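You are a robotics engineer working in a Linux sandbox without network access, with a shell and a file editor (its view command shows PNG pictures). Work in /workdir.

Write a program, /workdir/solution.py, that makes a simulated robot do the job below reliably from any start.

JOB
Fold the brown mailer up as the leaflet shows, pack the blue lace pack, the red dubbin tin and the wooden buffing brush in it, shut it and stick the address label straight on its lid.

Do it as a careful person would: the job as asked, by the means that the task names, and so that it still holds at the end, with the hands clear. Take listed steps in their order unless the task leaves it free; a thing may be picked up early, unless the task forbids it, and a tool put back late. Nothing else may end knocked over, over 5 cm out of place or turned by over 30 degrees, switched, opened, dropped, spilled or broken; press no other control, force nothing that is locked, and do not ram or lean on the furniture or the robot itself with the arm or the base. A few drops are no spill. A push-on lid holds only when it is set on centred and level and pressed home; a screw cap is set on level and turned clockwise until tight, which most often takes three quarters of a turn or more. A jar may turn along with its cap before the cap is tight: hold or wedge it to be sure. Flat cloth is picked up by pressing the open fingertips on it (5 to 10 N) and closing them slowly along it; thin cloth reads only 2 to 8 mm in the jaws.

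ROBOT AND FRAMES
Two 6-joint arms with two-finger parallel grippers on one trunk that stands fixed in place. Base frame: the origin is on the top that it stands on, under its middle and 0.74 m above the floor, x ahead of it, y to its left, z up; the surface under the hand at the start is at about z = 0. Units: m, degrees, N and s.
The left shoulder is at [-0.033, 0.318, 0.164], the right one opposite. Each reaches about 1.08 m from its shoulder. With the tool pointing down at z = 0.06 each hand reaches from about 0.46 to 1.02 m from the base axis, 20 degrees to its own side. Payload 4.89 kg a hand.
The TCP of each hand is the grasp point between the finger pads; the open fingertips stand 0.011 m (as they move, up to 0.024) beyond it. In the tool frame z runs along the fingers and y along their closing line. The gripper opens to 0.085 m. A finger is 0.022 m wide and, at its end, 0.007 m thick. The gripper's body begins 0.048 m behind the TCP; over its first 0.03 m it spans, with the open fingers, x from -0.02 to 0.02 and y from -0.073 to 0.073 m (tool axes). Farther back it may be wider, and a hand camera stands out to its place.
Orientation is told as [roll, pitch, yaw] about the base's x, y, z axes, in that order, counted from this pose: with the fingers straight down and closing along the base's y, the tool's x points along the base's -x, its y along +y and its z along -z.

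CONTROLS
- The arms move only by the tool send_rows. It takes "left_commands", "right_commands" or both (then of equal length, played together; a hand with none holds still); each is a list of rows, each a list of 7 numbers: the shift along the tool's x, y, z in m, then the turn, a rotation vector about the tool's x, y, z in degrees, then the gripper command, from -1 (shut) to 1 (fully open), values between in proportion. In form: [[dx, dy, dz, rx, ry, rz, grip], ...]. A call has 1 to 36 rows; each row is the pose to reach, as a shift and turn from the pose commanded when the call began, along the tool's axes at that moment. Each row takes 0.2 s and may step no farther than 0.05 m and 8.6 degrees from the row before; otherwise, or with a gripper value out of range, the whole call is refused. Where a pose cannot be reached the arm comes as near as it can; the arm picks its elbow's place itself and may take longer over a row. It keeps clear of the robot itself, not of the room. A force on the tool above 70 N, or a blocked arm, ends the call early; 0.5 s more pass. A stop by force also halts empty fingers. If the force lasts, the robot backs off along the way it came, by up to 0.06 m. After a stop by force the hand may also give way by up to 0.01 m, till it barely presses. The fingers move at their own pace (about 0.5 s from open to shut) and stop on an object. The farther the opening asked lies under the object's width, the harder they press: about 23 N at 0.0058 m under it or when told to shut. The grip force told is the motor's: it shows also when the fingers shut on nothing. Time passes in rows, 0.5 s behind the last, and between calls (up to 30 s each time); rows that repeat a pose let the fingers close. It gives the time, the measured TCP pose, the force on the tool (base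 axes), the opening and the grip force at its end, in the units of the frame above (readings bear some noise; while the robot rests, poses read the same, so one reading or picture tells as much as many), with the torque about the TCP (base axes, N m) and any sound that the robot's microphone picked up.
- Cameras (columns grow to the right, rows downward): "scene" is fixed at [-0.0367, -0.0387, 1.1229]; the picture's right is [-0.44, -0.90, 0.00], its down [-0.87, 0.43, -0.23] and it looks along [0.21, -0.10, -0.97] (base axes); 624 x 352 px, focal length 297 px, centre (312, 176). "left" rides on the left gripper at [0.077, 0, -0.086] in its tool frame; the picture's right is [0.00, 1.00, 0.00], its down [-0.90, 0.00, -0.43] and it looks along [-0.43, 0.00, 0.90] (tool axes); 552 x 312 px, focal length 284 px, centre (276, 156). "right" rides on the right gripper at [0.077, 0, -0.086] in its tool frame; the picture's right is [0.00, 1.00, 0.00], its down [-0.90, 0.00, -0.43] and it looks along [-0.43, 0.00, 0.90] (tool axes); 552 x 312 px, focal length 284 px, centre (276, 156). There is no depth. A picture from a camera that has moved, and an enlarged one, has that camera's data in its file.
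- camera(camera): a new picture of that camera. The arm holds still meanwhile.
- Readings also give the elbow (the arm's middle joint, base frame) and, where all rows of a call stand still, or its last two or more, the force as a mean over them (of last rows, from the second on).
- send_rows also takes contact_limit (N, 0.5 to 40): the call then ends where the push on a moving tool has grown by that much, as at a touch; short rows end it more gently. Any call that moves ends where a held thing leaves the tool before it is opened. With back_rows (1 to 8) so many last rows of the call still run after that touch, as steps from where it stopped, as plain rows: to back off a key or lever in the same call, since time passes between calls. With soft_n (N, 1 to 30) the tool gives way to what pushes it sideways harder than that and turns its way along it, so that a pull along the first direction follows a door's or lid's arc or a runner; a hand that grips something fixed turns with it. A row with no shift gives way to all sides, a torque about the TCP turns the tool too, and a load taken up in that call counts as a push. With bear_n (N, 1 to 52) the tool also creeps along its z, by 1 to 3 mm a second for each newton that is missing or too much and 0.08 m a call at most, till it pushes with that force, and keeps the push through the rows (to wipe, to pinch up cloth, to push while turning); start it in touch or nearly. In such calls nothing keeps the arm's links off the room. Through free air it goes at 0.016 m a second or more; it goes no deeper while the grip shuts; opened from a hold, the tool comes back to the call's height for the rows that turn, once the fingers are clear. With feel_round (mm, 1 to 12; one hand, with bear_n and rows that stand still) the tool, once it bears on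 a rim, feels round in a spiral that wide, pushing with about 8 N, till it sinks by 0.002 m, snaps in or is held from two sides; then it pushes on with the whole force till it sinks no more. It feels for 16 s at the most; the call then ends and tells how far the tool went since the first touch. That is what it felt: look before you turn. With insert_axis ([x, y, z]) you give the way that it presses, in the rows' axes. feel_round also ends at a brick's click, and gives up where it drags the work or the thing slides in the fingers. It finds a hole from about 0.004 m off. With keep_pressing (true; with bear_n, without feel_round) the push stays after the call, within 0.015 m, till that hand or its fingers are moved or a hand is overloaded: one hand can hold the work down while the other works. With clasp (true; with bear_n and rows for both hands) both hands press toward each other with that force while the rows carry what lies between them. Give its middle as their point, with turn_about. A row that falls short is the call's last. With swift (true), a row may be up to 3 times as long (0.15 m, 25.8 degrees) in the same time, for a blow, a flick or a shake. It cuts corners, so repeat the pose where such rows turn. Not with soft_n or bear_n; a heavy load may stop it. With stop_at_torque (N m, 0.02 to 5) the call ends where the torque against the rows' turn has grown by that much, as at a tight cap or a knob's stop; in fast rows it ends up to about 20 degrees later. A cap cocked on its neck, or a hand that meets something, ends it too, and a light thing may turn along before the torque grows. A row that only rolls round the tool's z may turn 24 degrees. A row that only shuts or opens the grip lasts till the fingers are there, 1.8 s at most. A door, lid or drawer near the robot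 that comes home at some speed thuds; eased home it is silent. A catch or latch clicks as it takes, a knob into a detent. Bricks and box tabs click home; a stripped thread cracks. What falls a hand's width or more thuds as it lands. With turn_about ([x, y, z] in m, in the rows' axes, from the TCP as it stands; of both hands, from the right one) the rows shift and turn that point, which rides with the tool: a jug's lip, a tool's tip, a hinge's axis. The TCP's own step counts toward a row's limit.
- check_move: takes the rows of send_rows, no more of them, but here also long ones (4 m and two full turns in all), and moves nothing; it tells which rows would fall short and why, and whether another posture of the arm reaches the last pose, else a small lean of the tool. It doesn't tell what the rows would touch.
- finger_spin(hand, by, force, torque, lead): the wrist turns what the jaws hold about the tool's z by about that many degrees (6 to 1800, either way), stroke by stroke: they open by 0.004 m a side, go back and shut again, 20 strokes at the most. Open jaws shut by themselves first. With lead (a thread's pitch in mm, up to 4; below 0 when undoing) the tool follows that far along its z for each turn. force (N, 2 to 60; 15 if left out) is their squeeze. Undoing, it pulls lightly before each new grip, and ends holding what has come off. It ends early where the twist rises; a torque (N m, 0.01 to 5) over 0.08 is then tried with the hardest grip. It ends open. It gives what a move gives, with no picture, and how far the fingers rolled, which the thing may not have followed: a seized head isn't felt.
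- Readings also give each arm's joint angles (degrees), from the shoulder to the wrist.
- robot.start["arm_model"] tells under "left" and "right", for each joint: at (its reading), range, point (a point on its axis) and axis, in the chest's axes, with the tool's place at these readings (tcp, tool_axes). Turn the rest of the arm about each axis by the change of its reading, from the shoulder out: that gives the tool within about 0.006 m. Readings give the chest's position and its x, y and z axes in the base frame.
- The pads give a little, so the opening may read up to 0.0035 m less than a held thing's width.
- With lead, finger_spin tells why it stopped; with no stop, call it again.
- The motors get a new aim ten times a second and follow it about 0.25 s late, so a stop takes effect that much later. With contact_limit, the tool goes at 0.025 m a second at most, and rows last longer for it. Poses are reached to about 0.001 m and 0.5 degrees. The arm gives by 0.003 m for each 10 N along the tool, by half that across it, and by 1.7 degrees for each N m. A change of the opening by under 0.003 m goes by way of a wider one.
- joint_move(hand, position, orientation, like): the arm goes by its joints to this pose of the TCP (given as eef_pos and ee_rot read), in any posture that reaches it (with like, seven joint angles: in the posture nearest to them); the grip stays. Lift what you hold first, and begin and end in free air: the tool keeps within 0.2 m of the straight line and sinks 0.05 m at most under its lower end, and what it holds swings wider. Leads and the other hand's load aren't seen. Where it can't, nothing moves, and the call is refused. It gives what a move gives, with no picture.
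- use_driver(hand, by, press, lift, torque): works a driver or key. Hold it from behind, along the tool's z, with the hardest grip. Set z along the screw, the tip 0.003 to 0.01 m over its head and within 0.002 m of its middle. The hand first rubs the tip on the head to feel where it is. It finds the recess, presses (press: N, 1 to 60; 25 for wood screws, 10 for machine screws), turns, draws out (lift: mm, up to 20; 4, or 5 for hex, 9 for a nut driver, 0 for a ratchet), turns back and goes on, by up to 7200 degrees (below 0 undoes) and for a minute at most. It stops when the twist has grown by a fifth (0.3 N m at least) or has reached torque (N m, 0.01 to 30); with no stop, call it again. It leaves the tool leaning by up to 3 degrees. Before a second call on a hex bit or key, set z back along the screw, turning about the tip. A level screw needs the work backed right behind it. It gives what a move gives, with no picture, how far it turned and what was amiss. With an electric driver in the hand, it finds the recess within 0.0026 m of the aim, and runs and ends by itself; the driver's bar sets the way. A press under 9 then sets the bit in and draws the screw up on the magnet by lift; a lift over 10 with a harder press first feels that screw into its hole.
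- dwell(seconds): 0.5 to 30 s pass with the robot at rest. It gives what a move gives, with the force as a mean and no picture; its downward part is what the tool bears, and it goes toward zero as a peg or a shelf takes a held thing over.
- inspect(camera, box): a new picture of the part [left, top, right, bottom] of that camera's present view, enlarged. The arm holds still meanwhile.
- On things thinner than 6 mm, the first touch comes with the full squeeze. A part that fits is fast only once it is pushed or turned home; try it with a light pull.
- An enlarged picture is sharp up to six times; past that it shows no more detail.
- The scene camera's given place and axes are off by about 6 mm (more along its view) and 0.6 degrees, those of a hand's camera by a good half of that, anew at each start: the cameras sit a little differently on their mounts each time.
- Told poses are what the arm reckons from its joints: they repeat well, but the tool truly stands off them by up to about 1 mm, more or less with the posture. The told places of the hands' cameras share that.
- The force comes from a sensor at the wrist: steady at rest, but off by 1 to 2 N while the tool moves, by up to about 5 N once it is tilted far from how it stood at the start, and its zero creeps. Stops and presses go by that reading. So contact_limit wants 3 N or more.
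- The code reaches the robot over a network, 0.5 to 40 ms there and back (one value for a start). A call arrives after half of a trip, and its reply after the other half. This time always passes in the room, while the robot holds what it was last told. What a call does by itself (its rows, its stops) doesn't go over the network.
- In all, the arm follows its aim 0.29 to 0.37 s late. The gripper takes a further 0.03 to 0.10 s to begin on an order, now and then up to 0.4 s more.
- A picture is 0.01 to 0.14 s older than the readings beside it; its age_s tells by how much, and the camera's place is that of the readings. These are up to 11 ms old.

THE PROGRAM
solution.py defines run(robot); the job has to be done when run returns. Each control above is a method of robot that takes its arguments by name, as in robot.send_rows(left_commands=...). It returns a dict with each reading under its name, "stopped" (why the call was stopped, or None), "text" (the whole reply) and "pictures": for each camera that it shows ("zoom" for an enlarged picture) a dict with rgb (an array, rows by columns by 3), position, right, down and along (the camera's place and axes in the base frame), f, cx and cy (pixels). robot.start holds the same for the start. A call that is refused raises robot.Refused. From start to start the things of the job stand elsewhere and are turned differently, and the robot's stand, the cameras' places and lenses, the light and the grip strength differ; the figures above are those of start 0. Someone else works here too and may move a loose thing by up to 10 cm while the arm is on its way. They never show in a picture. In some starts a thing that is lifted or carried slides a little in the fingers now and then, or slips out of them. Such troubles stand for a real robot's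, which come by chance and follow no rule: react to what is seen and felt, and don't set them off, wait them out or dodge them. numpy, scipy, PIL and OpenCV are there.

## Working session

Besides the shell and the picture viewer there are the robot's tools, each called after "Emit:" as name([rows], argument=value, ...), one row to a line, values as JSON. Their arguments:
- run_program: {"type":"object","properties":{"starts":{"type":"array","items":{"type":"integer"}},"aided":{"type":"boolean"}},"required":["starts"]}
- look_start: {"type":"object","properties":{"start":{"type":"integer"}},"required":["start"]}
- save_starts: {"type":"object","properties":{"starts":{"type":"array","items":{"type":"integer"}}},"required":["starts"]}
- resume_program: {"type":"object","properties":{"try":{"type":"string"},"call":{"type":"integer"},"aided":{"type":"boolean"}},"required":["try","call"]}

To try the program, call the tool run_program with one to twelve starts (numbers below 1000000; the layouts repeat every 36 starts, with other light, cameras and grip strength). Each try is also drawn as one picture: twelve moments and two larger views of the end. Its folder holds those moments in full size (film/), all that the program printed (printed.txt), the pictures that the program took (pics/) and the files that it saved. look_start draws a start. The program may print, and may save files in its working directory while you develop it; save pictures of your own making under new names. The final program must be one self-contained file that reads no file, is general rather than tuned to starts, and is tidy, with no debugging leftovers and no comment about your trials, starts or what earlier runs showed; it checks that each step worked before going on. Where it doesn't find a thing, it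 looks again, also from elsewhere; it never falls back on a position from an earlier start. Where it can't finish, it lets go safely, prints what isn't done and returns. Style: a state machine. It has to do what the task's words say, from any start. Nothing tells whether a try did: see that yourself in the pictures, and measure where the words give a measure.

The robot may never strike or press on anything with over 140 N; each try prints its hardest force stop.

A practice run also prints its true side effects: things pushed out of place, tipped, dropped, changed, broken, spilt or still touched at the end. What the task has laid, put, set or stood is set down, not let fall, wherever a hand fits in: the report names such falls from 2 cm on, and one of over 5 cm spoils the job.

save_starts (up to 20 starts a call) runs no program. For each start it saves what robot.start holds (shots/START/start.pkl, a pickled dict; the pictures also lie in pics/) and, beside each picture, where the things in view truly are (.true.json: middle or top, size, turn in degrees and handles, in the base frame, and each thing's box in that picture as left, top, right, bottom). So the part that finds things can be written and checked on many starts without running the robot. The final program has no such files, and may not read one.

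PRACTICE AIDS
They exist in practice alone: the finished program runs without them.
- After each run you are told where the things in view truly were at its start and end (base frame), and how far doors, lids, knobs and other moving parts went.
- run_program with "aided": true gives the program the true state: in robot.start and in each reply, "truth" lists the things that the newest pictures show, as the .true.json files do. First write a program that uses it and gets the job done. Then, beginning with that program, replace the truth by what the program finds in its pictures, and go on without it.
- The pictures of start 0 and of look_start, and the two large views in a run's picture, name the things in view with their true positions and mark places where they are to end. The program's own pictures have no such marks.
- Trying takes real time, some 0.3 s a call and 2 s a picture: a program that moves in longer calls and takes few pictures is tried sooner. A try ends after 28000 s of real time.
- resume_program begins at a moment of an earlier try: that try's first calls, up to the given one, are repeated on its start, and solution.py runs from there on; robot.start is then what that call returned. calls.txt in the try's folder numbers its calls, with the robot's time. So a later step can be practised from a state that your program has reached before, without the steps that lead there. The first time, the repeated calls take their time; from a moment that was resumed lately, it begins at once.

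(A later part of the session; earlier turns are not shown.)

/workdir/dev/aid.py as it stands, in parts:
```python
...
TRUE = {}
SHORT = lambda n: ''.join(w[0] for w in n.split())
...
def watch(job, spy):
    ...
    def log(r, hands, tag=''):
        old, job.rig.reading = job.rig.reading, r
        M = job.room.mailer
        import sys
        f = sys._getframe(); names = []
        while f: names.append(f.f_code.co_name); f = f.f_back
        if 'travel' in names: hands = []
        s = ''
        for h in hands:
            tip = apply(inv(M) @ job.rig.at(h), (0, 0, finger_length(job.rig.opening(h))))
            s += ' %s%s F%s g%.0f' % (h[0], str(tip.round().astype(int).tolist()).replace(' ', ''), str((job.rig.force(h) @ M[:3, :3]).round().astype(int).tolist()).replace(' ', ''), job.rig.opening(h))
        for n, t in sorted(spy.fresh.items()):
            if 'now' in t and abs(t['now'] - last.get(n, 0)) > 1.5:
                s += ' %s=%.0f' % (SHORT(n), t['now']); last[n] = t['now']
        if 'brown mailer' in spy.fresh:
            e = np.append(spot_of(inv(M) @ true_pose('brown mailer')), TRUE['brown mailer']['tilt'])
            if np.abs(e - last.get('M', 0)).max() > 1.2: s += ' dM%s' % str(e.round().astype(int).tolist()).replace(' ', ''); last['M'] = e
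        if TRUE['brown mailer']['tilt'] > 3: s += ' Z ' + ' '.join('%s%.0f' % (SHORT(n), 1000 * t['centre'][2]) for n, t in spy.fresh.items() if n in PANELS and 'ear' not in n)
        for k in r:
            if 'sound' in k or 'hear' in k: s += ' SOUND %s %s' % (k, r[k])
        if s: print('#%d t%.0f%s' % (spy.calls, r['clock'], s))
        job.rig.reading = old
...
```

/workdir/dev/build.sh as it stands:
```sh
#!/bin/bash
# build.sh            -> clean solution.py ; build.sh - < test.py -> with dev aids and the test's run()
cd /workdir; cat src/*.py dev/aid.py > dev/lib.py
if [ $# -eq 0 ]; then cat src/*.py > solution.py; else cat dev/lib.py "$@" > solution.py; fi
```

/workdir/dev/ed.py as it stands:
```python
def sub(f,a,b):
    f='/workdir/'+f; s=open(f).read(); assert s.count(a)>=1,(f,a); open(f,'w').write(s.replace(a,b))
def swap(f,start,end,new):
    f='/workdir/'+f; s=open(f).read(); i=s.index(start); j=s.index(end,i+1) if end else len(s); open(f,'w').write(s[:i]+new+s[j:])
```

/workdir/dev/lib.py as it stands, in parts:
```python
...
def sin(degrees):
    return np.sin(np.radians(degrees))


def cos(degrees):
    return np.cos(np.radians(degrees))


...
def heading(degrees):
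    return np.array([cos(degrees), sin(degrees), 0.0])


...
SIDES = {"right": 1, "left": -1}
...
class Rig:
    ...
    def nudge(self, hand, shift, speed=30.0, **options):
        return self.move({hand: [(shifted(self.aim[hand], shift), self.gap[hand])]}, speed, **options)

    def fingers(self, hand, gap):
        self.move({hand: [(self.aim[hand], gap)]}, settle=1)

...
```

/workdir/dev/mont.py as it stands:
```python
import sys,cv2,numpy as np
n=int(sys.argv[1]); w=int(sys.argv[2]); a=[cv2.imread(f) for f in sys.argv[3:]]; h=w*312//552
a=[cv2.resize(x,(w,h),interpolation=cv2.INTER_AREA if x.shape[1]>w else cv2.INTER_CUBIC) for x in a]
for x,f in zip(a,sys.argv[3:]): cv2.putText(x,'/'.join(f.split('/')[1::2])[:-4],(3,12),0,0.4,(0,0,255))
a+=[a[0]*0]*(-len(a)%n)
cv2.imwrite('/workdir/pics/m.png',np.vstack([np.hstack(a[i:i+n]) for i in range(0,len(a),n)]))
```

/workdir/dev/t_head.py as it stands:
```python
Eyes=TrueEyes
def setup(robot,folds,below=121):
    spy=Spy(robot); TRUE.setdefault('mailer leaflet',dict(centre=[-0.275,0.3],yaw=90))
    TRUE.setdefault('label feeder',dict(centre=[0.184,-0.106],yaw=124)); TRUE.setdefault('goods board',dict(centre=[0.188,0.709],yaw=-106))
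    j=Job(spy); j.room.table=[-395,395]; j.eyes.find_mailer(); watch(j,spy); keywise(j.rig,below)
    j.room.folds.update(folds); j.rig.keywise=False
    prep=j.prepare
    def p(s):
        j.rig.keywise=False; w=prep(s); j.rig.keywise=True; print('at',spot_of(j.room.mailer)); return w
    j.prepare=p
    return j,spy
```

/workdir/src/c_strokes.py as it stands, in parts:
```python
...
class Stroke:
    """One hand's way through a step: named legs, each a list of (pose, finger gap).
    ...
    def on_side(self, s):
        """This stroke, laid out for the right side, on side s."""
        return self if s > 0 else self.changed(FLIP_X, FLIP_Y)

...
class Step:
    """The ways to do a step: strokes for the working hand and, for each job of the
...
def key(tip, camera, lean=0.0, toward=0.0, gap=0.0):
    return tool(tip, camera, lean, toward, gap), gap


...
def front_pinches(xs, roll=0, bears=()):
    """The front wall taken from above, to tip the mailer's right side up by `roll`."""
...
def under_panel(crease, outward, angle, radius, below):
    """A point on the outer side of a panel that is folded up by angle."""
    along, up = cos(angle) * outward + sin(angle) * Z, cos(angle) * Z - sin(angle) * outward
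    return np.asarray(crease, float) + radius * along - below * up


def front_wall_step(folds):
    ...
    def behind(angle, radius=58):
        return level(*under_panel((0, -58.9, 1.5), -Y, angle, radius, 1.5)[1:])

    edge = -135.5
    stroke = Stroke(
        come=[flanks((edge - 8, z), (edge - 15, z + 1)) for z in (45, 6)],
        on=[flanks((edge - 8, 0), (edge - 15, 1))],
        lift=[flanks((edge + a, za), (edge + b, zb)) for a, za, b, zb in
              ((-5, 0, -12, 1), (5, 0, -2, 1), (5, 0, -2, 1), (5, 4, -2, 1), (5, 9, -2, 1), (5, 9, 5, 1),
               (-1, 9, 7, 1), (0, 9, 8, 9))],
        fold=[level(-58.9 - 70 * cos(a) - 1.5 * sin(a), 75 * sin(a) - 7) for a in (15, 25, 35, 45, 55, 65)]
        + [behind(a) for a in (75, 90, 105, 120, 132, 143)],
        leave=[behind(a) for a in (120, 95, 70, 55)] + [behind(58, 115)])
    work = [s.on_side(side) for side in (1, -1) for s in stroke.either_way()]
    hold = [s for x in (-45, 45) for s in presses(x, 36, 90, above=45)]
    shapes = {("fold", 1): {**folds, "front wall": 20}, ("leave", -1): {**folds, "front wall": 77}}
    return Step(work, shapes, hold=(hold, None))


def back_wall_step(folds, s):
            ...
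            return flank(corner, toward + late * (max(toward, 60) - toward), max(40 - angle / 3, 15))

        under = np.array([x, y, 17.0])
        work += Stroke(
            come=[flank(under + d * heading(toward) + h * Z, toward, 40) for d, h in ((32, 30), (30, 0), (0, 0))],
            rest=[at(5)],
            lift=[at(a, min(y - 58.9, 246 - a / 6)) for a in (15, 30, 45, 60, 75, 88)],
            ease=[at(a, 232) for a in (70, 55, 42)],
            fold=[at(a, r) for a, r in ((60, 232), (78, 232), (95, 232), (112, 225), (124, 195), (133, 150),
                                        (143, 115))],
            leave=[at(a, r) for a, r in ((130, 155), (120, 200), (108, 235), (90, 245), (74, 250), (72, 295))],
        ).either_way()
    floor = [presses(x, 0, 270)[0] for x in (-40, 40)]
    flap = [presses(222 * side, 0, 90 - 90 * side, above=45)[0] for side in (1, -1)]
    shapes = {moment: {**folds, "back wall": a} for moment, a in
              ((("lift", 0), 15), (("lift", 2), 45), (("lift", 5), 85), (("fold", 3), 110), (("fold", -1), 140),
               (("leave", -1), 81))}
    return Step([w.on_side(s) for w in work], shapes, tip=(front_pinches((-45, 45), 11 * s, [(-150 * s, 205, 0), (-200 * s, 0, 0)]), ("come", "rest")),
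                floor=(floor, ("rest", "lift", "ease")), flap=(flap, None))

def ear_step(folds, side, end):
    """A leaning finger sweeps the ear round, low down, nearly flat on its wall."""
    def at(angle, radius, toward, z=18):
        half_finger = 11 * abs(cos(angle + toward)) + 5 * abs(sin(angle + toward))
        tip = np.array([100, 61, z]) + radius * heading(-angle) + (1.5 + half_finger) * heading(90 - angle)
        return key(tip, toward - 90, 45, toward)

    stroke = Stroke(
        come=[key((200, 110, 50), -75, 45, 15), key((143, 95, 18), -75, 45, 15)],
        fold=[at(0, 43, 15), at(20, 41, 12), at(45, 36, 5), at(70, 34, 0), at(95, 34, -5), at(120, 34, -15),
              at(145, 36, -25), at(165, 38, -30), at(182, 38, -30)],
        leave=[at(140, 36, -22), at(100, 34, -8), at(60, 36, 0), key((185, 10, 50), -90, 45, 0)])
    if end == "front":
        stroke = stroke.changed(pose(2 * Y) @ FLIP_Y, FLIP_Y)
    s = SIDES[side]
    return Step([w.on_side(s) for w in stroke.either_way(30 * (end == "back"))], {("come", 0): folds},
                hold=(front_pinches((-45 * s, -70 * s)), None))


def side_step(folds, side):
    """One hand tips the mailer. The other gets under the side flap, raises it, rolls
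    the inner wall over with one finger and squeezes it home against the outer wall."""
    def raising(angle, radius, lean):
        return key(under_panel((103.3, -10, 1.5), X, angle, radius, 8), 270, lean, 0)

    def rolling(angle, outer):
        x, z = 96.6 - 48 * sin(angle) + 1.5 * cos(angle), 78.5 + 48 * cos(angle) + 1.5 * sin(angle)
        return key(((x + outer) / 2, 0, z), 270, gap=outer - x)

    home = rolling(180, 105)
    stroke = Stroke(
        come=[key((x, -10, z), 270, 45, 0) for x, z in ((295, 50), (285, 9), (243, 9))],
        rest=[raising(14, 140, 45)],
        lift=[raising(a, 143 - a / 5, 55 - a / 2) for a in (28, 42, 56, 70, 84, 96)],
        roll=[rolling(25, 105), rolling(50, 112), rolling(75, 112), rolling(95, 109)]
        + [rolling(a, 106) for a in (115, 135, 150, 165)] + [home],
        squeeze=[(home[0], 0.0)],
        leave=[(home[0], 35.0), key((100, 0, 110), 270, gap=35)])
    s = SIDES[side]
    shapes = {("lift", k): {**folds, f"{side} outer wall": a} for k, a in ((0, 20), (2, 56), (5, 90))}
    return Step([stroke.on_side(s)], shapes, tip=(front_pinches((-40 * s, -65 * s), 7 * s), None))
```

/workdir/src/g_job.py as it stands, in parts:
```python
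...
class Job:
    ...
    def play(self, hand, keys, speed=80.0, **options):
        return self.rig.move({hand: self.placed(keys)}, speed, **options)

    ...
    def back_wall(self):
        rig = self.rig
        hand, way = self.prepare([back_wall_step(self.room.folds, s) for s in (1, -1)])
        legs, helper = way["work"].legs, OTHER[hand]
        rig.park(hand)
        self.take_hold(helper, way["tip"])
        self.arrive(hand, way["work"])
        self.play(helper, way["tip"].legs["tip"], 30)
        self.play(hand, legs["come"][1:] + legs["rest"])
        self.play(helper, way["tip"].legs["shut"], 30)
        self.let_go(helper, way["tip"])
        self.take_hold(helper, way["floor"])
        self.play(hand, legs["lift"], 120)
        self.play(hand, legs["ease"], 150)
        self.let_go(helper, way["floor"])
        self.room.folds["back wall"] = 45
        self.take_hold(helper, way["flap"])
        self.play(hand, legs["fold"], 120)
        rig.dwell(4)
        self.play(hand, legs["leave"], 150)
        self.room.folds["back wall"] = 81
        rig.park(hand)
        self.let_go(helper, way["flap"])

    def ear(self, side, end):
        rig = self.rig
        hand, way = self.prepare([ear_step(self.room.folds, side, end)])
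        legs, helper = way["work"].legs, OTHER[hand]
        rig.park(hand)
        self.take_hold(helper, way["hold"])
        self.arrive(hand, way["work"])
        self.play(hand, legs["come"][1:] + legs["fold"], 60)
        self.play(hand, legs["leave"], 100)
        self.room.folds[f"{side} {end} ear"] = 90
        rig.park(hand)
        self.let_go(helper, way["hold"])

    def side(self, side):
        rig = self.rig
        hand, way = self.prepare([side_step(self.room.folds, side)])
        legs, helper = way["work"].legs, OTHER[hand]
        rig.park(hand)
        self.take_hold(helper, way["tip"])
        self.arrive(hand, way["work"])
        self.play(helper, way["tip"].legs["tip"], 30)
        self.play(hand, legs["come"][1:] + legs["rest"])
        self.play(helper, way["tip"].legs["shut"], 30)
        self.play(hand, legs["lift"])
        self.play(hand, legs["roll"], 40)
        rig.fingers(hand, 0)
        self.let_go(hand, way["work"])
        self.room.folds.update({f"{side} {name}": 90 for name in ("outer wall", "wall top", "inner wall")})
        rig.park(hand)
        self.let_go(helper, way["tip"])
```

Emit:
resume_program(try="033_start1", call=137, aided=true)

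```text
start 1: the program ran to its end; ended at 304 s after 42 calls; force stops 0; side effects: none; picture: runs/034_start1/film.png
truly, at the start (base frame, m): brown mailer middle [0.246, 0.246, 0.002], turned 89.0 degrees; blue lace pack middle [0.102, 0.734, 0.018], turned -110.0 degrees; brown mailer inside top [0.242, 0.246, 0.003], turned 89.0 degrees; red dubbin tin middle [0.187, 0.704, 0.018], turned -114.0 degrees; wooden buffing brush middle [0.275, 0.684, 0.019], turned -103.0 degrees; address label middle [0.214, -0.086, 0.075], turned 124.0 degrees; brown mailer left front ear middle [0.34, 0.118, 0.002], turned to -0.0 degrees (shut 90.0, open 0.0); brown mailer left inner wall middle [0.242, 0.021, 0.002], turned to 0.0 degrees (shut 90.0, open 0.0); goods board middle [0.188, 0.709, 0.005], turned -106.0 degrees; brown mailer left wall top middle [0.243, 0.062, 0.002], turned to 0.0 degrees (shut 90.0, open 0.0); brown mailer left outer wall middle [0.244, 0.104, 0.002], turned to -0.0 degrees (shut 90.0, open 0.0); brown mailer front wall middle [0.344, 0.244, 0.002], turned to 0.0 degrees (shut 90.0, open 0.0); label feeder middle [0.184, -0.106, 0.038], turned 124.0 degrees; brown mailer left back ear middle [0.148, 0.121, 0.002], turned to 0.0 degrees (shut 90.0, open 0.0); brown mailer right front ear middle [0.345, 0.371, 0.002], turned to -0.0 degrees (shut 90.0, open 0.0); brown mailer right inner wall middle [0.25, 0.471, 0.002], turned to 0.0 degrees (shut 90.0, open 0.0)
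truly, at the end (base frame, m): brown mailer middle [0.324, 0.249, 0.002], turned -55.0 degrees; blue lace pack middle [0.102, 0.734, 0.018], turned -110.0 degrees; brown mailer inside top [0.327, 0.251, 0.003], turned -55.0 degrees; red dubbin tin middle [0.187, 0.704, 0.018], turned -114.0 degrees; wooden buffing brush middle [0.275, 0.684, 0.019], turned -103.0 degrees; address label middle [0.214, -0.086, 0.075], turned 124.0 degrees; brown mailer front wall middle [0.27, 0.211, 0.039], turned to 79.7 degrees (shut 90.0, open 0.0); brown mailer left front ear middle [0.197, 0.314, 0.038], turned to -0.7 degrees (shut 90.0, open 0.0); brown mailer right front ear middle [0.35, 0.144, 0.043], turned to 88.7 degrees (shut 90.0, open 0.0); brown mailer left outer wall middle [0.242, 0.365, 0.002], turned to 0.4 degrees (shut 90.0, open 0.0); brown mailer back wall middle [0.386, 0.293, 0.036], turned to 63.2 degrees (shut 90.0, open 0.0); brown mailer right inner wall middle [0.395, 0.149, 0.089], turned to 62.8 degrees (shut 90.0, open 0.0); brown mailer left back ear middle [0.313, 0.396, 0.034], turned to -0.9 degrees (shut 90.0, open 0.0); brown mailer lid middle [0.422, 0.319, 0.121], turned to -0.9 degrees (shut 90.0, open 0.0); brown mailer right back ear middle [0.426, 0.195, 0.047], turned to 83.0 degrees (shut 90.0, open 0.0); brown mailer right outer wall middle [0.399, 0.145, 0.031], turned to 49.8 degrees (shut 90.0, open 0.0)
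truly, parts that move: brown mailer left front ear turns from 90 (shut) to 0 (open) degrees: -0 at the start, -0.8 to -0 on the way, -0.7 at the end; brown mailer left inner wall turns from 90 (shut) to 0 (open) degrees: 0 at the start, 0 to 1.1 on the way, 1.1 at the end; brown mailer left wall top turns from 90 (shut) to 0 (open) degrees: 0 at the start, 0 to 2.7 on the way, 1.1 at the end; brown mailer left outer wall turns from 90 (shut) to 0 (open) degrees: -0 at the start, -0 to 2.2 on the way, 0.4 at the end; brown mailer front wall turns from 90 (shut) to 0 (open) degrees: 0 at the start, 0 to 90.3 on the way, 79.7 at the end; brown mailer left back ear turns from 90 (shut) to 0 (open) degrees: 0 at the start, -1 to 0 on the way, -0.9 at the end; brown mailer right front ear turns from 90 (shut) to 0 (open) degrees: -0 at the start, -0.8 to 172 on the way, 88.7 at the end; brown mailer right inner wall turns from 90 (shut) to 0 (open) degrees: 0 at the start, 0 to 111.5 on the way, 62.8 at the end
t262 l[-40,-59,44] F[0,0,1] g60
#8 t264 l[-40,-59,38] F[1,0,1] g3 fw=90
#10 t268 l[-46,-59,55] F[0,0,0] g3 fw=87 low=2 lwt=2 dM[-1,1,0,7] Z fw62 riw47 low7 rwt43 bw53 lwt4 row38
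#11 t270 r[285,-9,9] F[-1,0,1] g0 Z fw63 riw48 rwt43 low7 bw53 row39 lwt4
#12 t271 r[243,-10,9] F[2,0,1] g0 dM[-2,0,0,7] Z riw48 fw62 rwt43 row38 low7 bw53 lwt4
#13 t272 r[241,-10,27] F[0,0,1] g0 riw=2 row=2 rwt=2 dM[-1,1,0,7] Z riw56 fw63 rwt47 row41 low7 bw53 lwt4
#14 t273 l[-40,-59,38] F[0,1,2] g3 fw=90 low=0 riw=7 row=13 rwt=8 dM[1,1,0,0]
#15 t275 r[228,-10,58] F[0,1,0] g0 riw=8 row=24 rwt=9
#16 t276 r[208,-9,86] F[1,1,0] g0 row=38
#17 t277 r[184,-10,106] F[1,1,0] g0 row=52
#18 t278 r[155,-9,120] F[1,0,0] g0 riw=6 row=67 rwt=7
#19 t280 r[124,-10,126] F[0,0,0] g0 rbe=85 row=81
#20 t281 r[98,-9,125] F[1,0,0] g0 rbe=90 riw=8 row=90 rwt=9
#21 t282 r[90,0,123] F[0,-1,2] g27 riw=14 rwt=25
#22 t283 r[86,0,111] F[0,0,2] g52 rbe=93 rwt=45
#23 t284 r[81,0,92] F[-1,0,2] g62 rbe=95 riw=18 rwt=62
#24 t285 r[79,0,76] F[0,1,2] g62 riw=33 rwt=64
#25 t286 r[79,-1,60] F[-1,0,3] g54 riw=61 rwt=56
#26 t287 r[83,0,46] F[-1,1,4] g44 rbe=91 riw=86 rwt=49
#27 t289 r[87,0,41] F[-1,1,9] g36 rbe=89 riw=103 rwt=43
#28 t290 r[90,0,40] F[-10,-1,15] g32 riw=109 rwt=41
#29 t291 r[93,0,39] F[-17,-1,18] g31 riw=112 dM[3,1,0,0]
{'fw': 89, 'rwt': 40, 'riw': 112, 'lfe': -1, 'row': 90, 'rbe': 90, 'rfe': 90, 'low': 0, 'bw': 63, 'rlw': -16, 'lbe': -1, 'l': -1, 'lwt': 1, 'llw': 0}
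#33 t292 r[93,0,39] F[-17,-1,17] g31
ip_force: 20.4
right_joint angles: [50.1, 33.1, 0.0, 90.4, 123.7, 88.8, 13.9]
right_elbow: [0.2039, -0.238, 0.5198]
right joints allow a turn about the tool's z of: [160.0, -180.0]
chest position: [-0.0001, 0.0001, 0.1639]
chest axes: [[1.0, 0.0, 0.0002], [0.0, 1.0, 0.0001], [-0.0002, -0.0001, 1.0]]
#34 t294 r[89,-1,41] F[-5,-1,1] g36 riw=107 rwt=38 dM[2,0,-1,0]
0.0364
right_grip_force: 3.0
right_joint angles: [50.0, 33.0, 0.0, 90.3, 123.4, 87.6, 13.9]
right_elbow: [0.2039, -0.238, 0.5198]
right joints allow a turn about the tool's z of: [160.0, -190.0]
chest position: [-0.0001, 0.0001, 0.1639]
chest axes: [[1.0, 0.0, 0.0], [0.0, 1.0, 0.0], [0.0, 0.0, 1.0]]
#35 t296 r[94,0,51] F[-2,1,4] g36 riw=102 rwt=41
#36 t296 r[100,-1,108] F[-1,0,0] g35 riw=63 row=50 rwt=32
#38 t302 l[-38,-59,43] F[0,0,1] g60 fw=80
#39 t303 l[-40,-68,101] F[0,0,0] g60
{'fw': 80, 'rwt': 32, 'riw': 63, 'lfe': -1, 'row': 50, 'rbe': 83, 'rfe': 89, 'low': 0, 'bw': 63, 'rlw': -16, 'lbe': -1, 'l': -1, 'lwt': 1, 'llw': 0, 'liw': 1, 'tf': 1}
```

```bash
cd /workdir && head -8 runs/034_start1/printed.txt; ls runs/034_start1/pics/*.png; python3 dev/mont.py 3 552 $(ls runs/034_start1/pics/*.png | tail -6)
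```

```text
#1 t247 r[149,100,49] F[-1,0,1] g0 bw=63 fw=90 rbe=83 rfe=88 rlw=-16
#2 t249 l[-46,-59,43] F[0,0,1] g60 fw=80
#3 t250 l[-46,-59,103] F[0,0,0] g60
at [322. 251. -54.]
#6 t261 l[-40,-68,59] F[0,-1,1] g60
#7 t262 l[-40,-59,44] F[0,0,1] g60
#8 t264 l[-40,-59,38] F[1,0,1] g3 fw=90
#10 t268 l[-46,-59,55] F[0,0,0] g3 fw=87 low=2 lwt=2 dM[-1,1,0,7] Z fw62 riw47 low7 rwt43 bw53 lwt4 row38
runs/034_start1/pics/208_right.png
runs/034_start1/pics/209_left.png
runs/034_start1/pics/210_scene.png
runs/034_start1/pics/218_right.png
runs/034_start1/pics/219_left.png
runs/034_start1/pics/220_scene.png
```

View /workdir/pics/m.png

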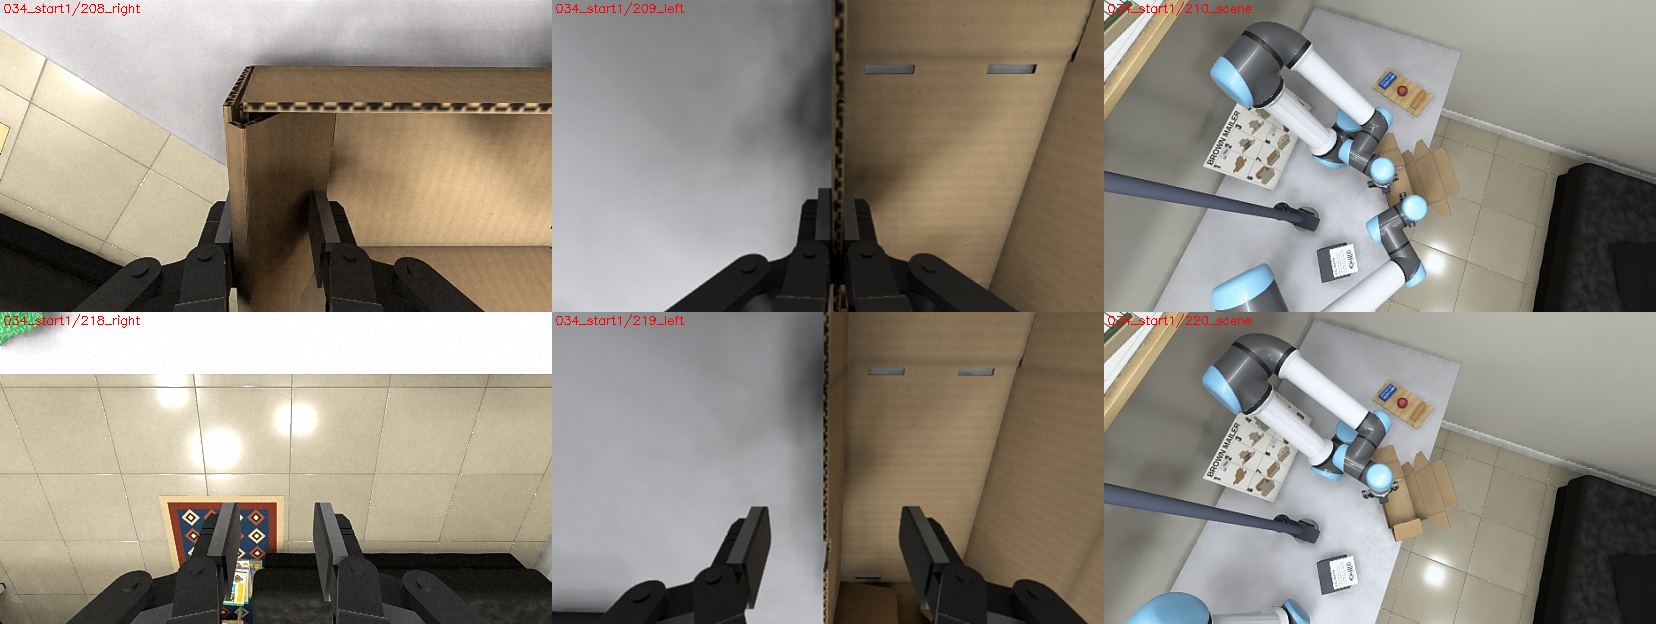

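```bash
cd /workdir
python3 - <<'EOF'
import sys; sys.path.insert(0,'dev')
from ed import *
sub('src/c_strokes.py','''(112, 225), (124, 195), (133, 150),
                                        (143, 115))],
            leave=[at(a, r) for a, r in ((130, 155), (120, 200), (108, 235),''','''(112, 225), (124, 195), (132, 140),
                                        (136, 66), (147, 64), (160, 62))],
            leave=[at(a, r) for a, r in ((134, 68), (128, 140), (120, 200), (108, 235),''')
sub('src/c_strokes.py','''120, 132, 143)],''','''120, 132, 143)] + [behind(154, 56)],''')
swap('src/c_strokes.py','def ear_step(',None,'''def side_step(folds, side):
    """One hand holds the front wall upright. The other sweeps both ears round with a leaning
    finger, stands the back wall up by its wing, gets under the side flap, raises it, rolls the
    inner wall over with one finger and squeezes it home against the outer wall."""
    def leaning(x, y, z, toward=0):
        return key((x, y, z), toward - 90, 48, toward)

    def ear(end):
        def at(angle, radius, toward):
            half_finger = 11 * abs(cos(angle + toward)) + 5 * abs(sin(angle + toward))
            x, y, _ = (100, 59, 0) + radius * heading(-angle) + (1.5 + half_finger) * heading(90 - angle)
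            return leaning(x, end * y, 18, end * toward)

        return [leaning(195, end * 115, 40, end * 15), leaning(146, end * 112, 18, end * 15),
                at(0, 46, 15), at(20, 43, 12), at(45, 36, 5), at(70, 34, 0), at(95, 34, -5), at(120, 34, -15),
                at(145, 36, -25), at(165, 38, -30), at(180, 38, -30), at(180, 38, -30), at(180, 38, -30),
                at(140, 36, -22), at(100, 34, -8), at(60, 36, 0), leaning(185, 0, 40)]

    def raising(angle, radius, lean):
        return key(under_panel((103.3, -10, 1.5), X, angle, radius, 8), 270, lean, 0)

    def rolling(angle, outer):
        x, z = 96.6 - 48 * sin(angle) + 1.5 * cos(angle), 78.5 + 48 * cos(angle) + 1.5 * sin(angle)
        return key(((x + outer) / 2, -6, z), 270, gap=outer - x)

    home = rolling(180, 105)
    stroke = Stroke(
        come=[leaning(205, -115, 60, -15)],
        ears=ear(-1) + ear(1),
        stand=[leaning(*place) for place in ((205, 135, 120), (143, 135, 136), (143, 60, 140), (200, 55, 135))],
        beside=[leaning(295, -10, 70), leaning(288, -10, 10)],
        under=[leaning(243, -10, 10), raising(14, 140, 45)],
        lift=[raising(a, 143 - a / 5, 55 - a / 2) for a in (28, 42, 56, 70, 84, 96)],
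        roll=[rolling(25, 105), rolling(50, 112), rolling(75, 112), rolling(95, 109)]
        + [rolling(a, 106) for a in (115, 135, 150, 165)] + [home],
        squeeze=[(home[0], 0.0)],
        leave=[(home[0], 35.0), key((100, -6, 110), 270, gap=35)])
    s = SIDES[side]
    shapes = {("lift", k): {**folds, f"{side} outer wall": a} for k, a in ((0, 20), (2, 56), (5, 90))}
    hold = front_pinches((-40 * s, -65 * s), 7 * s, [(-200 * s, 0, 0)])
    return Step([stroke.on_side(s)], shapes, tip=(hold, None))
''')
swap('src/g_job.py','    def ear(','    def side(','')
sub('src/g_job.py','''        self.play(helper, way["tip"].legs["tip"], 30)
        self.play(hand, legs["come"][1:] + legs["rest"])
        self.play(helper, way["tip"].legs["shut"], 30)
        self.play(hand, legs["lift"])''','''        self.play(hand, legs["ears"], 125)
        self.play(hand, legs["stand"], 120)
        self.play(hand, legs["beside"], 150)
        self.play(helper, way["tip"].legs["tip"], 30)
        self.play(hand, legs["under"], 125)
        self.play(helper, way["tip"].legs["shut"], 30)
        self.play(hand, legs["lift"], 125)''')
sub('src/g_job.py','legs["lift"], 120)','legs["lift"], 125)')
sub('dev/aid.py',"if TRUE['brown mailer']['tilt'] > 3:","if 0:")
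EOF
dev/build.sh dev/t_head.py - <<'EOF'
def run(robot):
    j,spy=setup(robot,{'front wall':81}); rig=j.rig
    def shot(): 
        spy.camera(camera='right'); spy.camera(camera='scene'); print({SHORT(n):round(t['now']) for n,t in TRUE.items() if 'now' in t})
    j.back_wall(); shot()
    f=rig.fingers
    def fi(h,g):
        f(h,g)
        if h=='right' and g==0: shot()
    rig.fingers=fi
    j.side('right'); shot()
    print([l for l in rig.heard.split('\n') if 'lick' in l])
EOF
```

```text
(no output)
```

Emit:
resume_program(try="029_start1", call=50, aided=true)

```text
start 1: the program ran to its end; ended at 241 s after 79 calls; force stops 0; side effects: none; picture: runs/035_start1/film.png
truly, at the start (base frame, m): brown mailer middle [0.246, 0.246, 0.002], turned 89.0 degrees; blue lace pack middle [0.102, 0.734, 0.018], turned -110.0 degrees; brown mailer inside top [0.242, 0.246, 0.003], turned 89.0 degrees; red dubbin tin middle [0.187, 0.704, 0.018], turned -114.0 degrees; wooden buffing brush middle [0.275, 0.684, 0.019], turned -103.0 degrees; address label middle [0.214, -0.086, 0.075], turned 124.0 degrees; brown mailer left front ear middle [0.34, 0.118, 0.002], turned to -0.0 degrees (shut 90.0, open 0.0); brown mailer left inner wall middle [0.242, 0.021, 0.002], turned to 0.0 degrees (shut 90.0, open 0.0); goods board middle [0.188, 0.709, 0.005], turned -106.0 degrees; brown mailer left wall top middle [0.243, 0.062, 0.002], turned to 0.0 degrees (shut 90.0, open 0.0); brown mailer left outer wall middle [0.244, 0.104, 0.002], turned to -0.0 degrees (shut 90.0, open 0.0); brown mailer front wall middle [0.344, 0.244, 0.002], turned to 0.0 degrees (shut 90.0, open 0.0); label feeder middle [0.184, -0.106, 0.038], turned 124.0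 degrees; brown mailer left back ear middle [0.148, 0.121, 0.002], turned to 0.0 degrees (shut 90.0, open 0.0); brown mailer right front ear middle [0.345, 0.371, 0.002], turned to -0.0 degrees (shut 90.0, open 0.0); brown mailer right inner wall middle [0.25, 0.471, 0.002], turned to 0.0 degrees (shut 90.0, open 0.0)
truly, at the end (base frame, m): brown mailer middle [0.321, 0.191, 0.002], turned -41.0 degrees; blue lace pack middle [0.102, 0.734, 0.018], turned -110.0 degrees; brown mailer inside top [0.324, 0.194, 0.003], turned -41.0 degrees; red dubbin tin middle [0.187, 0.704, 0.018], turned -114.0 degrees; wooden buffing brush middle [0.275, 0.684, 0.019], turned -103.0 degrees; address label middle [0.214, -0.086, 0.075], turned 124.0 degrees; brown mailer left front ear middle [0.182, 0.224, 0.038], turned to -0.7 degrees (shut 90.0, open 0.0); brown mailer front wall middle [0.278, 0.141, 0.039], turned to 79.7 degrees (shut 90.0, open 0.0); brown mailer left lid wing middle [0.28, 0.328, 0.134], turned to 0.2 degrees (shut 90.0, open 0.0); brown mailer left outer wall middle [0.214, 0.284, 0.002], turned to 0.3 degrees (shut 90.0, open 0.0); brown mailer lid middle [0.371, 0.25, 0.135], turned to 0.6 degrees (shut 90.0, open 0.0); brown mailer back wall middle [0.363, 0.24, 0.04], turned to 82.1 degrees (shut 90.0, open 0.0); brown mailer left back ear middle [0.272, 0.327, 0.037], turned to -13.7 degrees (shut 90.0, open 0.0); brown mailer left wall top middle [0.182, 0.311, 0.002], turned to 1.1 degrees (shut 90.0, open 0.0); brown mailer right inner wall middle [0.412, 0.113, 0.086], turned to 62.2 degrees (shut 90.0, open 0.0); brown mailer tuck flap middle [0.379, 0.258, 0.226], turned to 0.9 degrees (shut 90.0, open 0.0)
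truly, parts that move: brown mailer left front ear turns from 90 (shut) to 0 (open) degrees: -0 at the start, -0.8 to -0 on the way, -0.7 at the end; brown mailer left inner wall turns from 90 (shut) to 0 (open) degrees: 0 at the start, 0 to 1.2 on the way, 1.2 at the end; brown mailer left wall top turns from 90 (shut) to 0 (open) degrees: 0 at the start, 0 to 2.7 on the way, 1.1 at the end; brown mailer left outer wall turns from 90 (shut) to 0 (open) degrees: -0 at the start, -2.4 to 2.4 on the way, 0.3 at the end; brown mailer front wall turns from 90 (shut) to 0 (open) degrees: 0 at the start, 0 to 92.7 on the way, 79.7 at the end; brown mailer left back ear turns from 90 (shut) to 0 (open) degrees: 0 at the start, -36.5 to 0.2 on the way, -13.7 at the end; brown mailer right front ear turns from 90 (shut) to 0 (open) degrees: -0 at the start, -0.8 to 90 on the way, 86.6 at the end; brown mailer right inner wall turns from 90 (shut) to 0 (open) degrees: 0 at the start, 0 to 110.9 on the way, 62.2 at the end
,208] F[0,1,1] g0 bw=106
#28 t144 r[-43,-37,162] F[0,1,1] g0
#29 t146 r[-42,-22,104] F[0,0,2] g0 bw=128 l=6
#30 t147 r[-42,24,47] F[1,0,2] g0 bw=133 l=1
#31 t148 r[-42,18,41] F[4,5,14] g0 bw=139 lbe=-4 rbe=-4 dM[-1,-3,0,0]
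#32 t149 r[-43,15,36] F[8,11,32] g0 bw=144 lbe=-12 low=-2 rbe=-12
#34 t157 r[-42,163,279] F[0,0,0] g0 bw=85 rbe=-14
#35 t161 fw=74
#36 t162 l[222,1,46] F[0,1,1] g85
{'fw': 74, 'lfe': -1, 'low': -2, 'lwt': 0, 'rfe': -1, 'bw': 85, 'lbe': -36, 'liw': 0, 'row': 0, 'rbe': -14, 'tf': 1, 'l': 1, 'llw': 0, 'rwt': -1, 'rlw': 1, 'riw': 1}
#39 t172 lbe=-14 dM[0,0,0,0]
#40 t174 l[-59,-59,43] F[0,0,1] g60
#41 t175 l[-60,-59,38] F[0,0,0] g3 bw=81 fw=90 dM[-3,1,0,0]
#42 t180 l[88,-3,39] F[-1,0,1] g3 low=0 dM[7,18,120,0]
#43 t181 l[-59,-60,44] F[0,0,1] g60 bw=80 fw=80 dM[-1,0,0,0]
#44 t183 l[-60,-69,101] F[0,0,0] g60
at [321. 191. -41.]
#45 t184 dM[0,0,0,0]
#46 t185 l[-64,-69,60] F[0,0,1] g60
#47 t186 l[-65,-59,44] F[0,0,1] g60
#48 t188 l[-65,-59,39] F[0,0,1] g3 bw=78 fw=90
#50 t199 r[148,73,18] F[-1,1,1] g0 rfe=87
#51 t204 r[187,1,40] F[-1,1,1] g0 bw=69
#52 t206 r[207,136,120] F[-1,0,1] g0
#53 t207 r[145,136,135] F[0,1,0] g0
#54 t209 r[145,62,140] F[-1,1,1] g0 bw=92 rlw=4
#55 t210 r[202,56,135] F[-1,1,1] g0 bw=86 rlw=1
#56 t212 r[289,-10,10] F[0,1,1] g0
#57 t213 l[-70,-59,53] F[0,1,1] g3 fw=88 low=2 lwt=2 dM[-1,0,0,7]
#58 t215 r[243,-10,28] F[0,1,0] g0 row=2
#59 t216 l[-64,-59,38] F[0,0,1] g3 bw=84 fw=90 low=0 riw=6 row=13 rwt=7 dM[1,1,0,0]
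#60 t219 r[101,-9,126] F[1,0,0] g0 bw=81 rfe=90 row=90
#61 t220 r[94,-5,123] F[2,-1,1] g27 riw=14 rwt=23
#62 t221 r[88,-5,111] F[0,0,2] g52 rwt=43
#63 t222 r[83,-5,94] F[-1,1,2] g62 riw=17 rwt=61
#64 t224 r[81,-4,77] F[1,0,2] g62 riw=32 rwt=65
#65 t225 r[81,-4,61] F[-1,0,2] g54 riw=49
#66 t226 r[85,-5,46] F[-2,1,1] g45 riw=67 rwt=68
#67 t227 r[90,-5,38] F[-2,0,1] g33 riw=83
#68 t228 r[96,-4,33] F[-2,-1,1] g23 riw=96
#69 t230 r[101,-5,31] F[-4,1,1] g9 riw=111
#70 t231 r[101,-5,31] F[-5,0,2] g9
{'fw': 90, 'lfe': -1, 'low': 0, 'lwt': 1, 'rfe': 90, 'bw': 82, 'lbe': -14, 'liw': 0, 'row': 90, 'rbe': -14, 'tf': 1, 'l': 1, 'llw': 0, 'rwt': 69, 'rlw': 1, 'riw': 111}
#73 t233 r[100,-5,33] F[-1,1,0] g36 riw=100 rwt=63
#74 t234 r[102,-5,110] F[0,0,-1] g35 rfe=87 riw=62 row=51 rwt=39
#76 t239 l[-65,-59,44] F[0,0,0] g60 fw=80
#77 t241 l[-64,-68,100] F[0,0,0] g60
{'fw': 80, 'lfe': -1, 'low': 0, 'lwt': 1, 'rfe': 87, 'bw': 82, 'lbe': -14, 'liw': 1, 'row': 51, 'rbe': -14, 'tf': 1, 'l': 1, 'llw': 0, 'rwt': 39, 'rlw': 1, 'riw': 62}
[]
```

```bash
cd /workdir && sed -n 117,124p runs/035_start1/calls.txt; python3 dev/mont.py 3 500 $(ls runs/035_start1/pics/*.png | tail -6)
dev/build.sh dev/t_head.py - <<'EOF'
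def run(robot):
    j,spy=setup(robot,{'front wall':81}); rig=j.rig; rig.gap={'left':0,'right':0}
    def shot(): 
        spy.camera(camera='right'); print({SHORT(n):round(t['now']) for n,t in spy.fresh.items() if 'now' in t})
    for i in range(6):
        rig.nudge('right',-2*Z,settle=1)
    shot()
    rig.fingers('right',35); rig.nudge('right',90*Z,100); shot()
    print([l for l in rig.heard.split('\n') if 'lick' in l])
EOF
```

```text
117 226.8 s send_rows
118 228.2 s send_rows
119 229.7 s send_rows
120 230.7 s send_rows
121 230.7 s camera
122 230.8 s camera
123 232.9 s send_rows
124 234.3 s send_rows
```

View /workdir/pics/m.png

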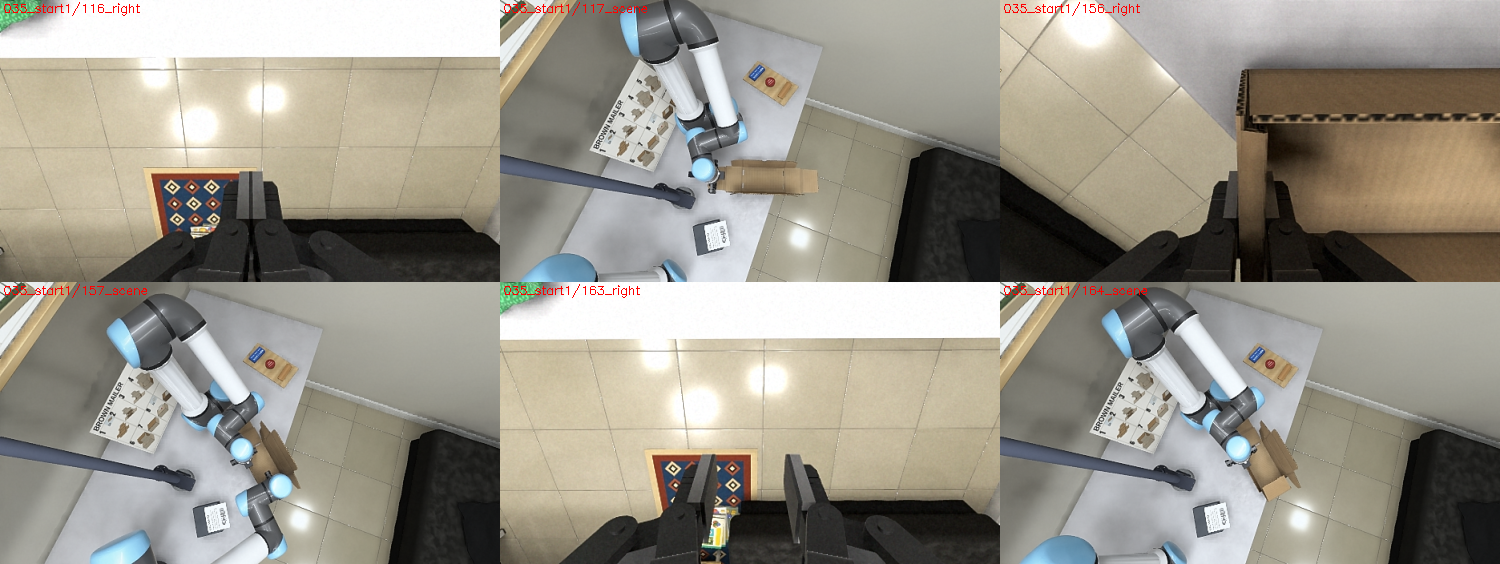

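Emit:
resume_program(try="035_start1", call=120, aided=true)

```text
start 1: the program ran to its end; ended at 241 s after 10 calls; force stops 0; side effects: kit box front is still touched; picture: runs/036_start1/film.png
truly, at the start (base frame, m): brown mailer middle [0.246, 0.246, 0.002], turned 89.0 degrees; blue lace pack middle [0.102, 0.734, 0.018], turned -110.0 degrees; brown mailer inside top [0.242, 0.246, 0.003], turned 89.0 degrees; red dubbin tin middle [0.187, 0.704, 0.018], turned -114.0 degrees; wooden buffing brush middle [0.275, 0.684, 0.019], turned -103.0 degrees; address label middle [0.214, -0.086, 0.075], turned 124.0 degrees; brown mailer left front ear middle [0.34, 0.118, 0.002], turned to -0.0 degrees (shut 90.0, open 0.0); brown mailer left inner wall middle [0.242, 0.021, 0.002], turned to 0.0 degrees (shut 90.0, open 0.0); goods board middle [0.188, 0.709, 0.005], turned -106.0 degrees; brown mailer left wall top middle [0.243, 0.062, 0.002], turned to 0.0 degrees (shut 90.0, open 0.0); brown mailer left outer wall middle [0.244, 0.104, 0.002], turned to -0.0 degrees (shut 90.0, open 0.0); brown mailer front wall middle [0.344, 0.244, 0.002], turned to 0.0 degrees (shut 90.0, open 0.0); label feeder middle [0.184, -0.106, 0.038], turned 124.0 degrees; brown mailer left back ear middle [0.148, 0.121, 0.002], turned to 0.0 degrees (shut 90.0, open 0.0); brown mailer right front ear middle [0.345, 0.371, 0.002], turned to -0.0 degrees (shut 90.0, open 0.0); brown mailer right inner wall middle [0.25, 0.471, 0.002], turned to 0.0 degrees (shut 90.0, open 0.0)
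truly, at the end (base frame, m): brown mailer middle [0.321, 0.191, 0.002], turned -41.0 degrees; blue lace pack middle [0.102, 0.734, 0.018], turned -110.0 degrees; brown mailer inside top [0.324, 0.194, 0.003], turned -41.0 degrees; red dubbin tin middle [0.187, 0.704, 0.018], turned -114.0 degrees; wooden buffing brush middle [0.275, 0.684, 0.019], turned -103.0 degrees; address label middle [0.214, -0.086, 0.075], turned 124.0 degrees; brown mailer right wall top middle [0.397, 0.126, 0.08], turned to 69.8 degrees (shut 90.0, open 0.0); brown mailer left front ear middle [0.187, 0.229, 0.039], turned to -0.7 degrees (shut 90.0, open 0.0); brown mailer front wall middle [0.283, 0.147, 0.04], turned to 89.8 degrees (shut 90.0, open 0.0); brown mailer right lid wing middle [0.462, 0.169, 0.134], turned to 0.9 degrees (shut 90.0, open 0.0); brown mailer right inner wall middle [0.394, 0.128, 0.043], turned to 109.4 degrees (shut 90.0, open 0.0); brown mailer right outer wall middle [0.4, 0.124, 0.04], turned to 89.9 degrees (shut 90.0, open 0.0); brown mailer right front ear middle [0.376, 0.101, 0.039], turned to 89.6 degrees (shut 90.0, open 0.0); brown mailer left outer wall middle [0.214, 0.284, 0.002], turned to 0.3 degrees (shut 90.0, open 0.0); brown mailer lid middle [0.371, 0.249, 0.135], turned to 0.7 degrees (shut 90.0, open 0.0); brown mailer back wall middle [0.363, 0.24, 0.04], turned to 82.6 degrees (shut 90.0, open 0.0)
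truly, parts that move: brown mailer left front ear turns from 90 (shut) to 0 (open) degrees: -0 at the start, -0.8 to -0 on the way, -0.7 at the end; brown mailer left inner wall turns from 90 (shut) to 0 (open) degrees: 0 at the start, 0 to 0 on the way, 0 at the end; brown mailer left wall top turns from 90 (shut) to 0 (open) degrees: 0 at the start, 0 to 2.7 on the way, 1.1 at the end; brown mailer left outer wall turns from 90 (shut) to 0 (open) degrees: -0 at the start, -2.4 to 2.4 on the way, 0.3 at the end; brown mailer front wall turns from 90 (shut) to 0 (open) degrees: 0 at the start, 0 to 92.7 on the way, 89.8 at the end; brown mailer left back ear turns from 90 (shut) to 0 (open) degrees: 0 at the start, -36.5 to 0.2 on the way, -13.7 at the end; brown mailer right front ear turns from 90 (shut) to 0 (open) degrees: -0 at the start, -0.8 to 90 on the way, 89.6 at the end; brown mailer right inner wall turns from 90 (shut) to 0 (open) degrees: 0 at the start, 0 to 110.9 on the way, 109.4 at the end
#1 t232 r[100,-6,31] F[-5,-3,7] g9 bw=82 fw=90 rbe=90 rfe=90 riw=111 row=90 rwt=69
#2 t233 r[100,-6,31] F[-4,-2,11] g9
#3 t234 r[100,-6,31] F[-4,-3,16] g9
#4 t235 r[100,-5,31] F[-4,-4,20] g9
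#5 t236 r[100,-5,31] F[-4,-6,25] g9
#6 t237 r[100,-5,31] F[-4,-7,28] g9
{'riw': 110, 'row': 90, 'rwt': 71, 'rfe': 90, 'rbe': 90, 'lfe': -1, 'fw': 90, 'rlw': 1, 'low': 0, 'bw': 83}
#8 t239 r[99,-5,32] F[0,0,0] g35
#9 t241 r[101,-6,110] F[-1,0,0] g35
{'rwt': 70, 'lfe': -1, 'fw': 90, 'rlw': 1, 'riw': 109, 'row': 90, 'rfe': 90, 'rbe': 90, 'low': 0, 'l': 1}
[]
```

```bash
cd /workdir && dev/build.sh dev/t_head.py - <<'EOF'
def run(robot):
    j,spy=setup(robot,{'front wall':81}); rig=j.rig; rig.gap={'left':0,'right':0}
    keys=set(robot.start)
    def tell(): print({SHORT(n):round(t['now'],1) for n,t in spy.fresh.items() if 'now' in t and n[0]!='l'},{k:v for k,v in rig.reading.items() if k not in keys}, len(rig.reading['text'].split('\n')))
    for i in range(6):
        rig.nudge('right',-2*Z,settle=1); tell()
    rig.fingers('right',35); rig.nudge('right',90*Z,100); tell()
    j.play('right',[key((100,-6,100),270,gap=0),key((99,-6,84),270,gap=0)],100,settle=1)
    for i in range(6):
        rig.nudge('right',-2.5*Z,settle=1); tell()
    rig.nudge('right',60*Z,100); tell()
    spy.camera(camera='left')
    print(spy.fresh['right inner wall'])
EOF
```

```text
(no output)
```

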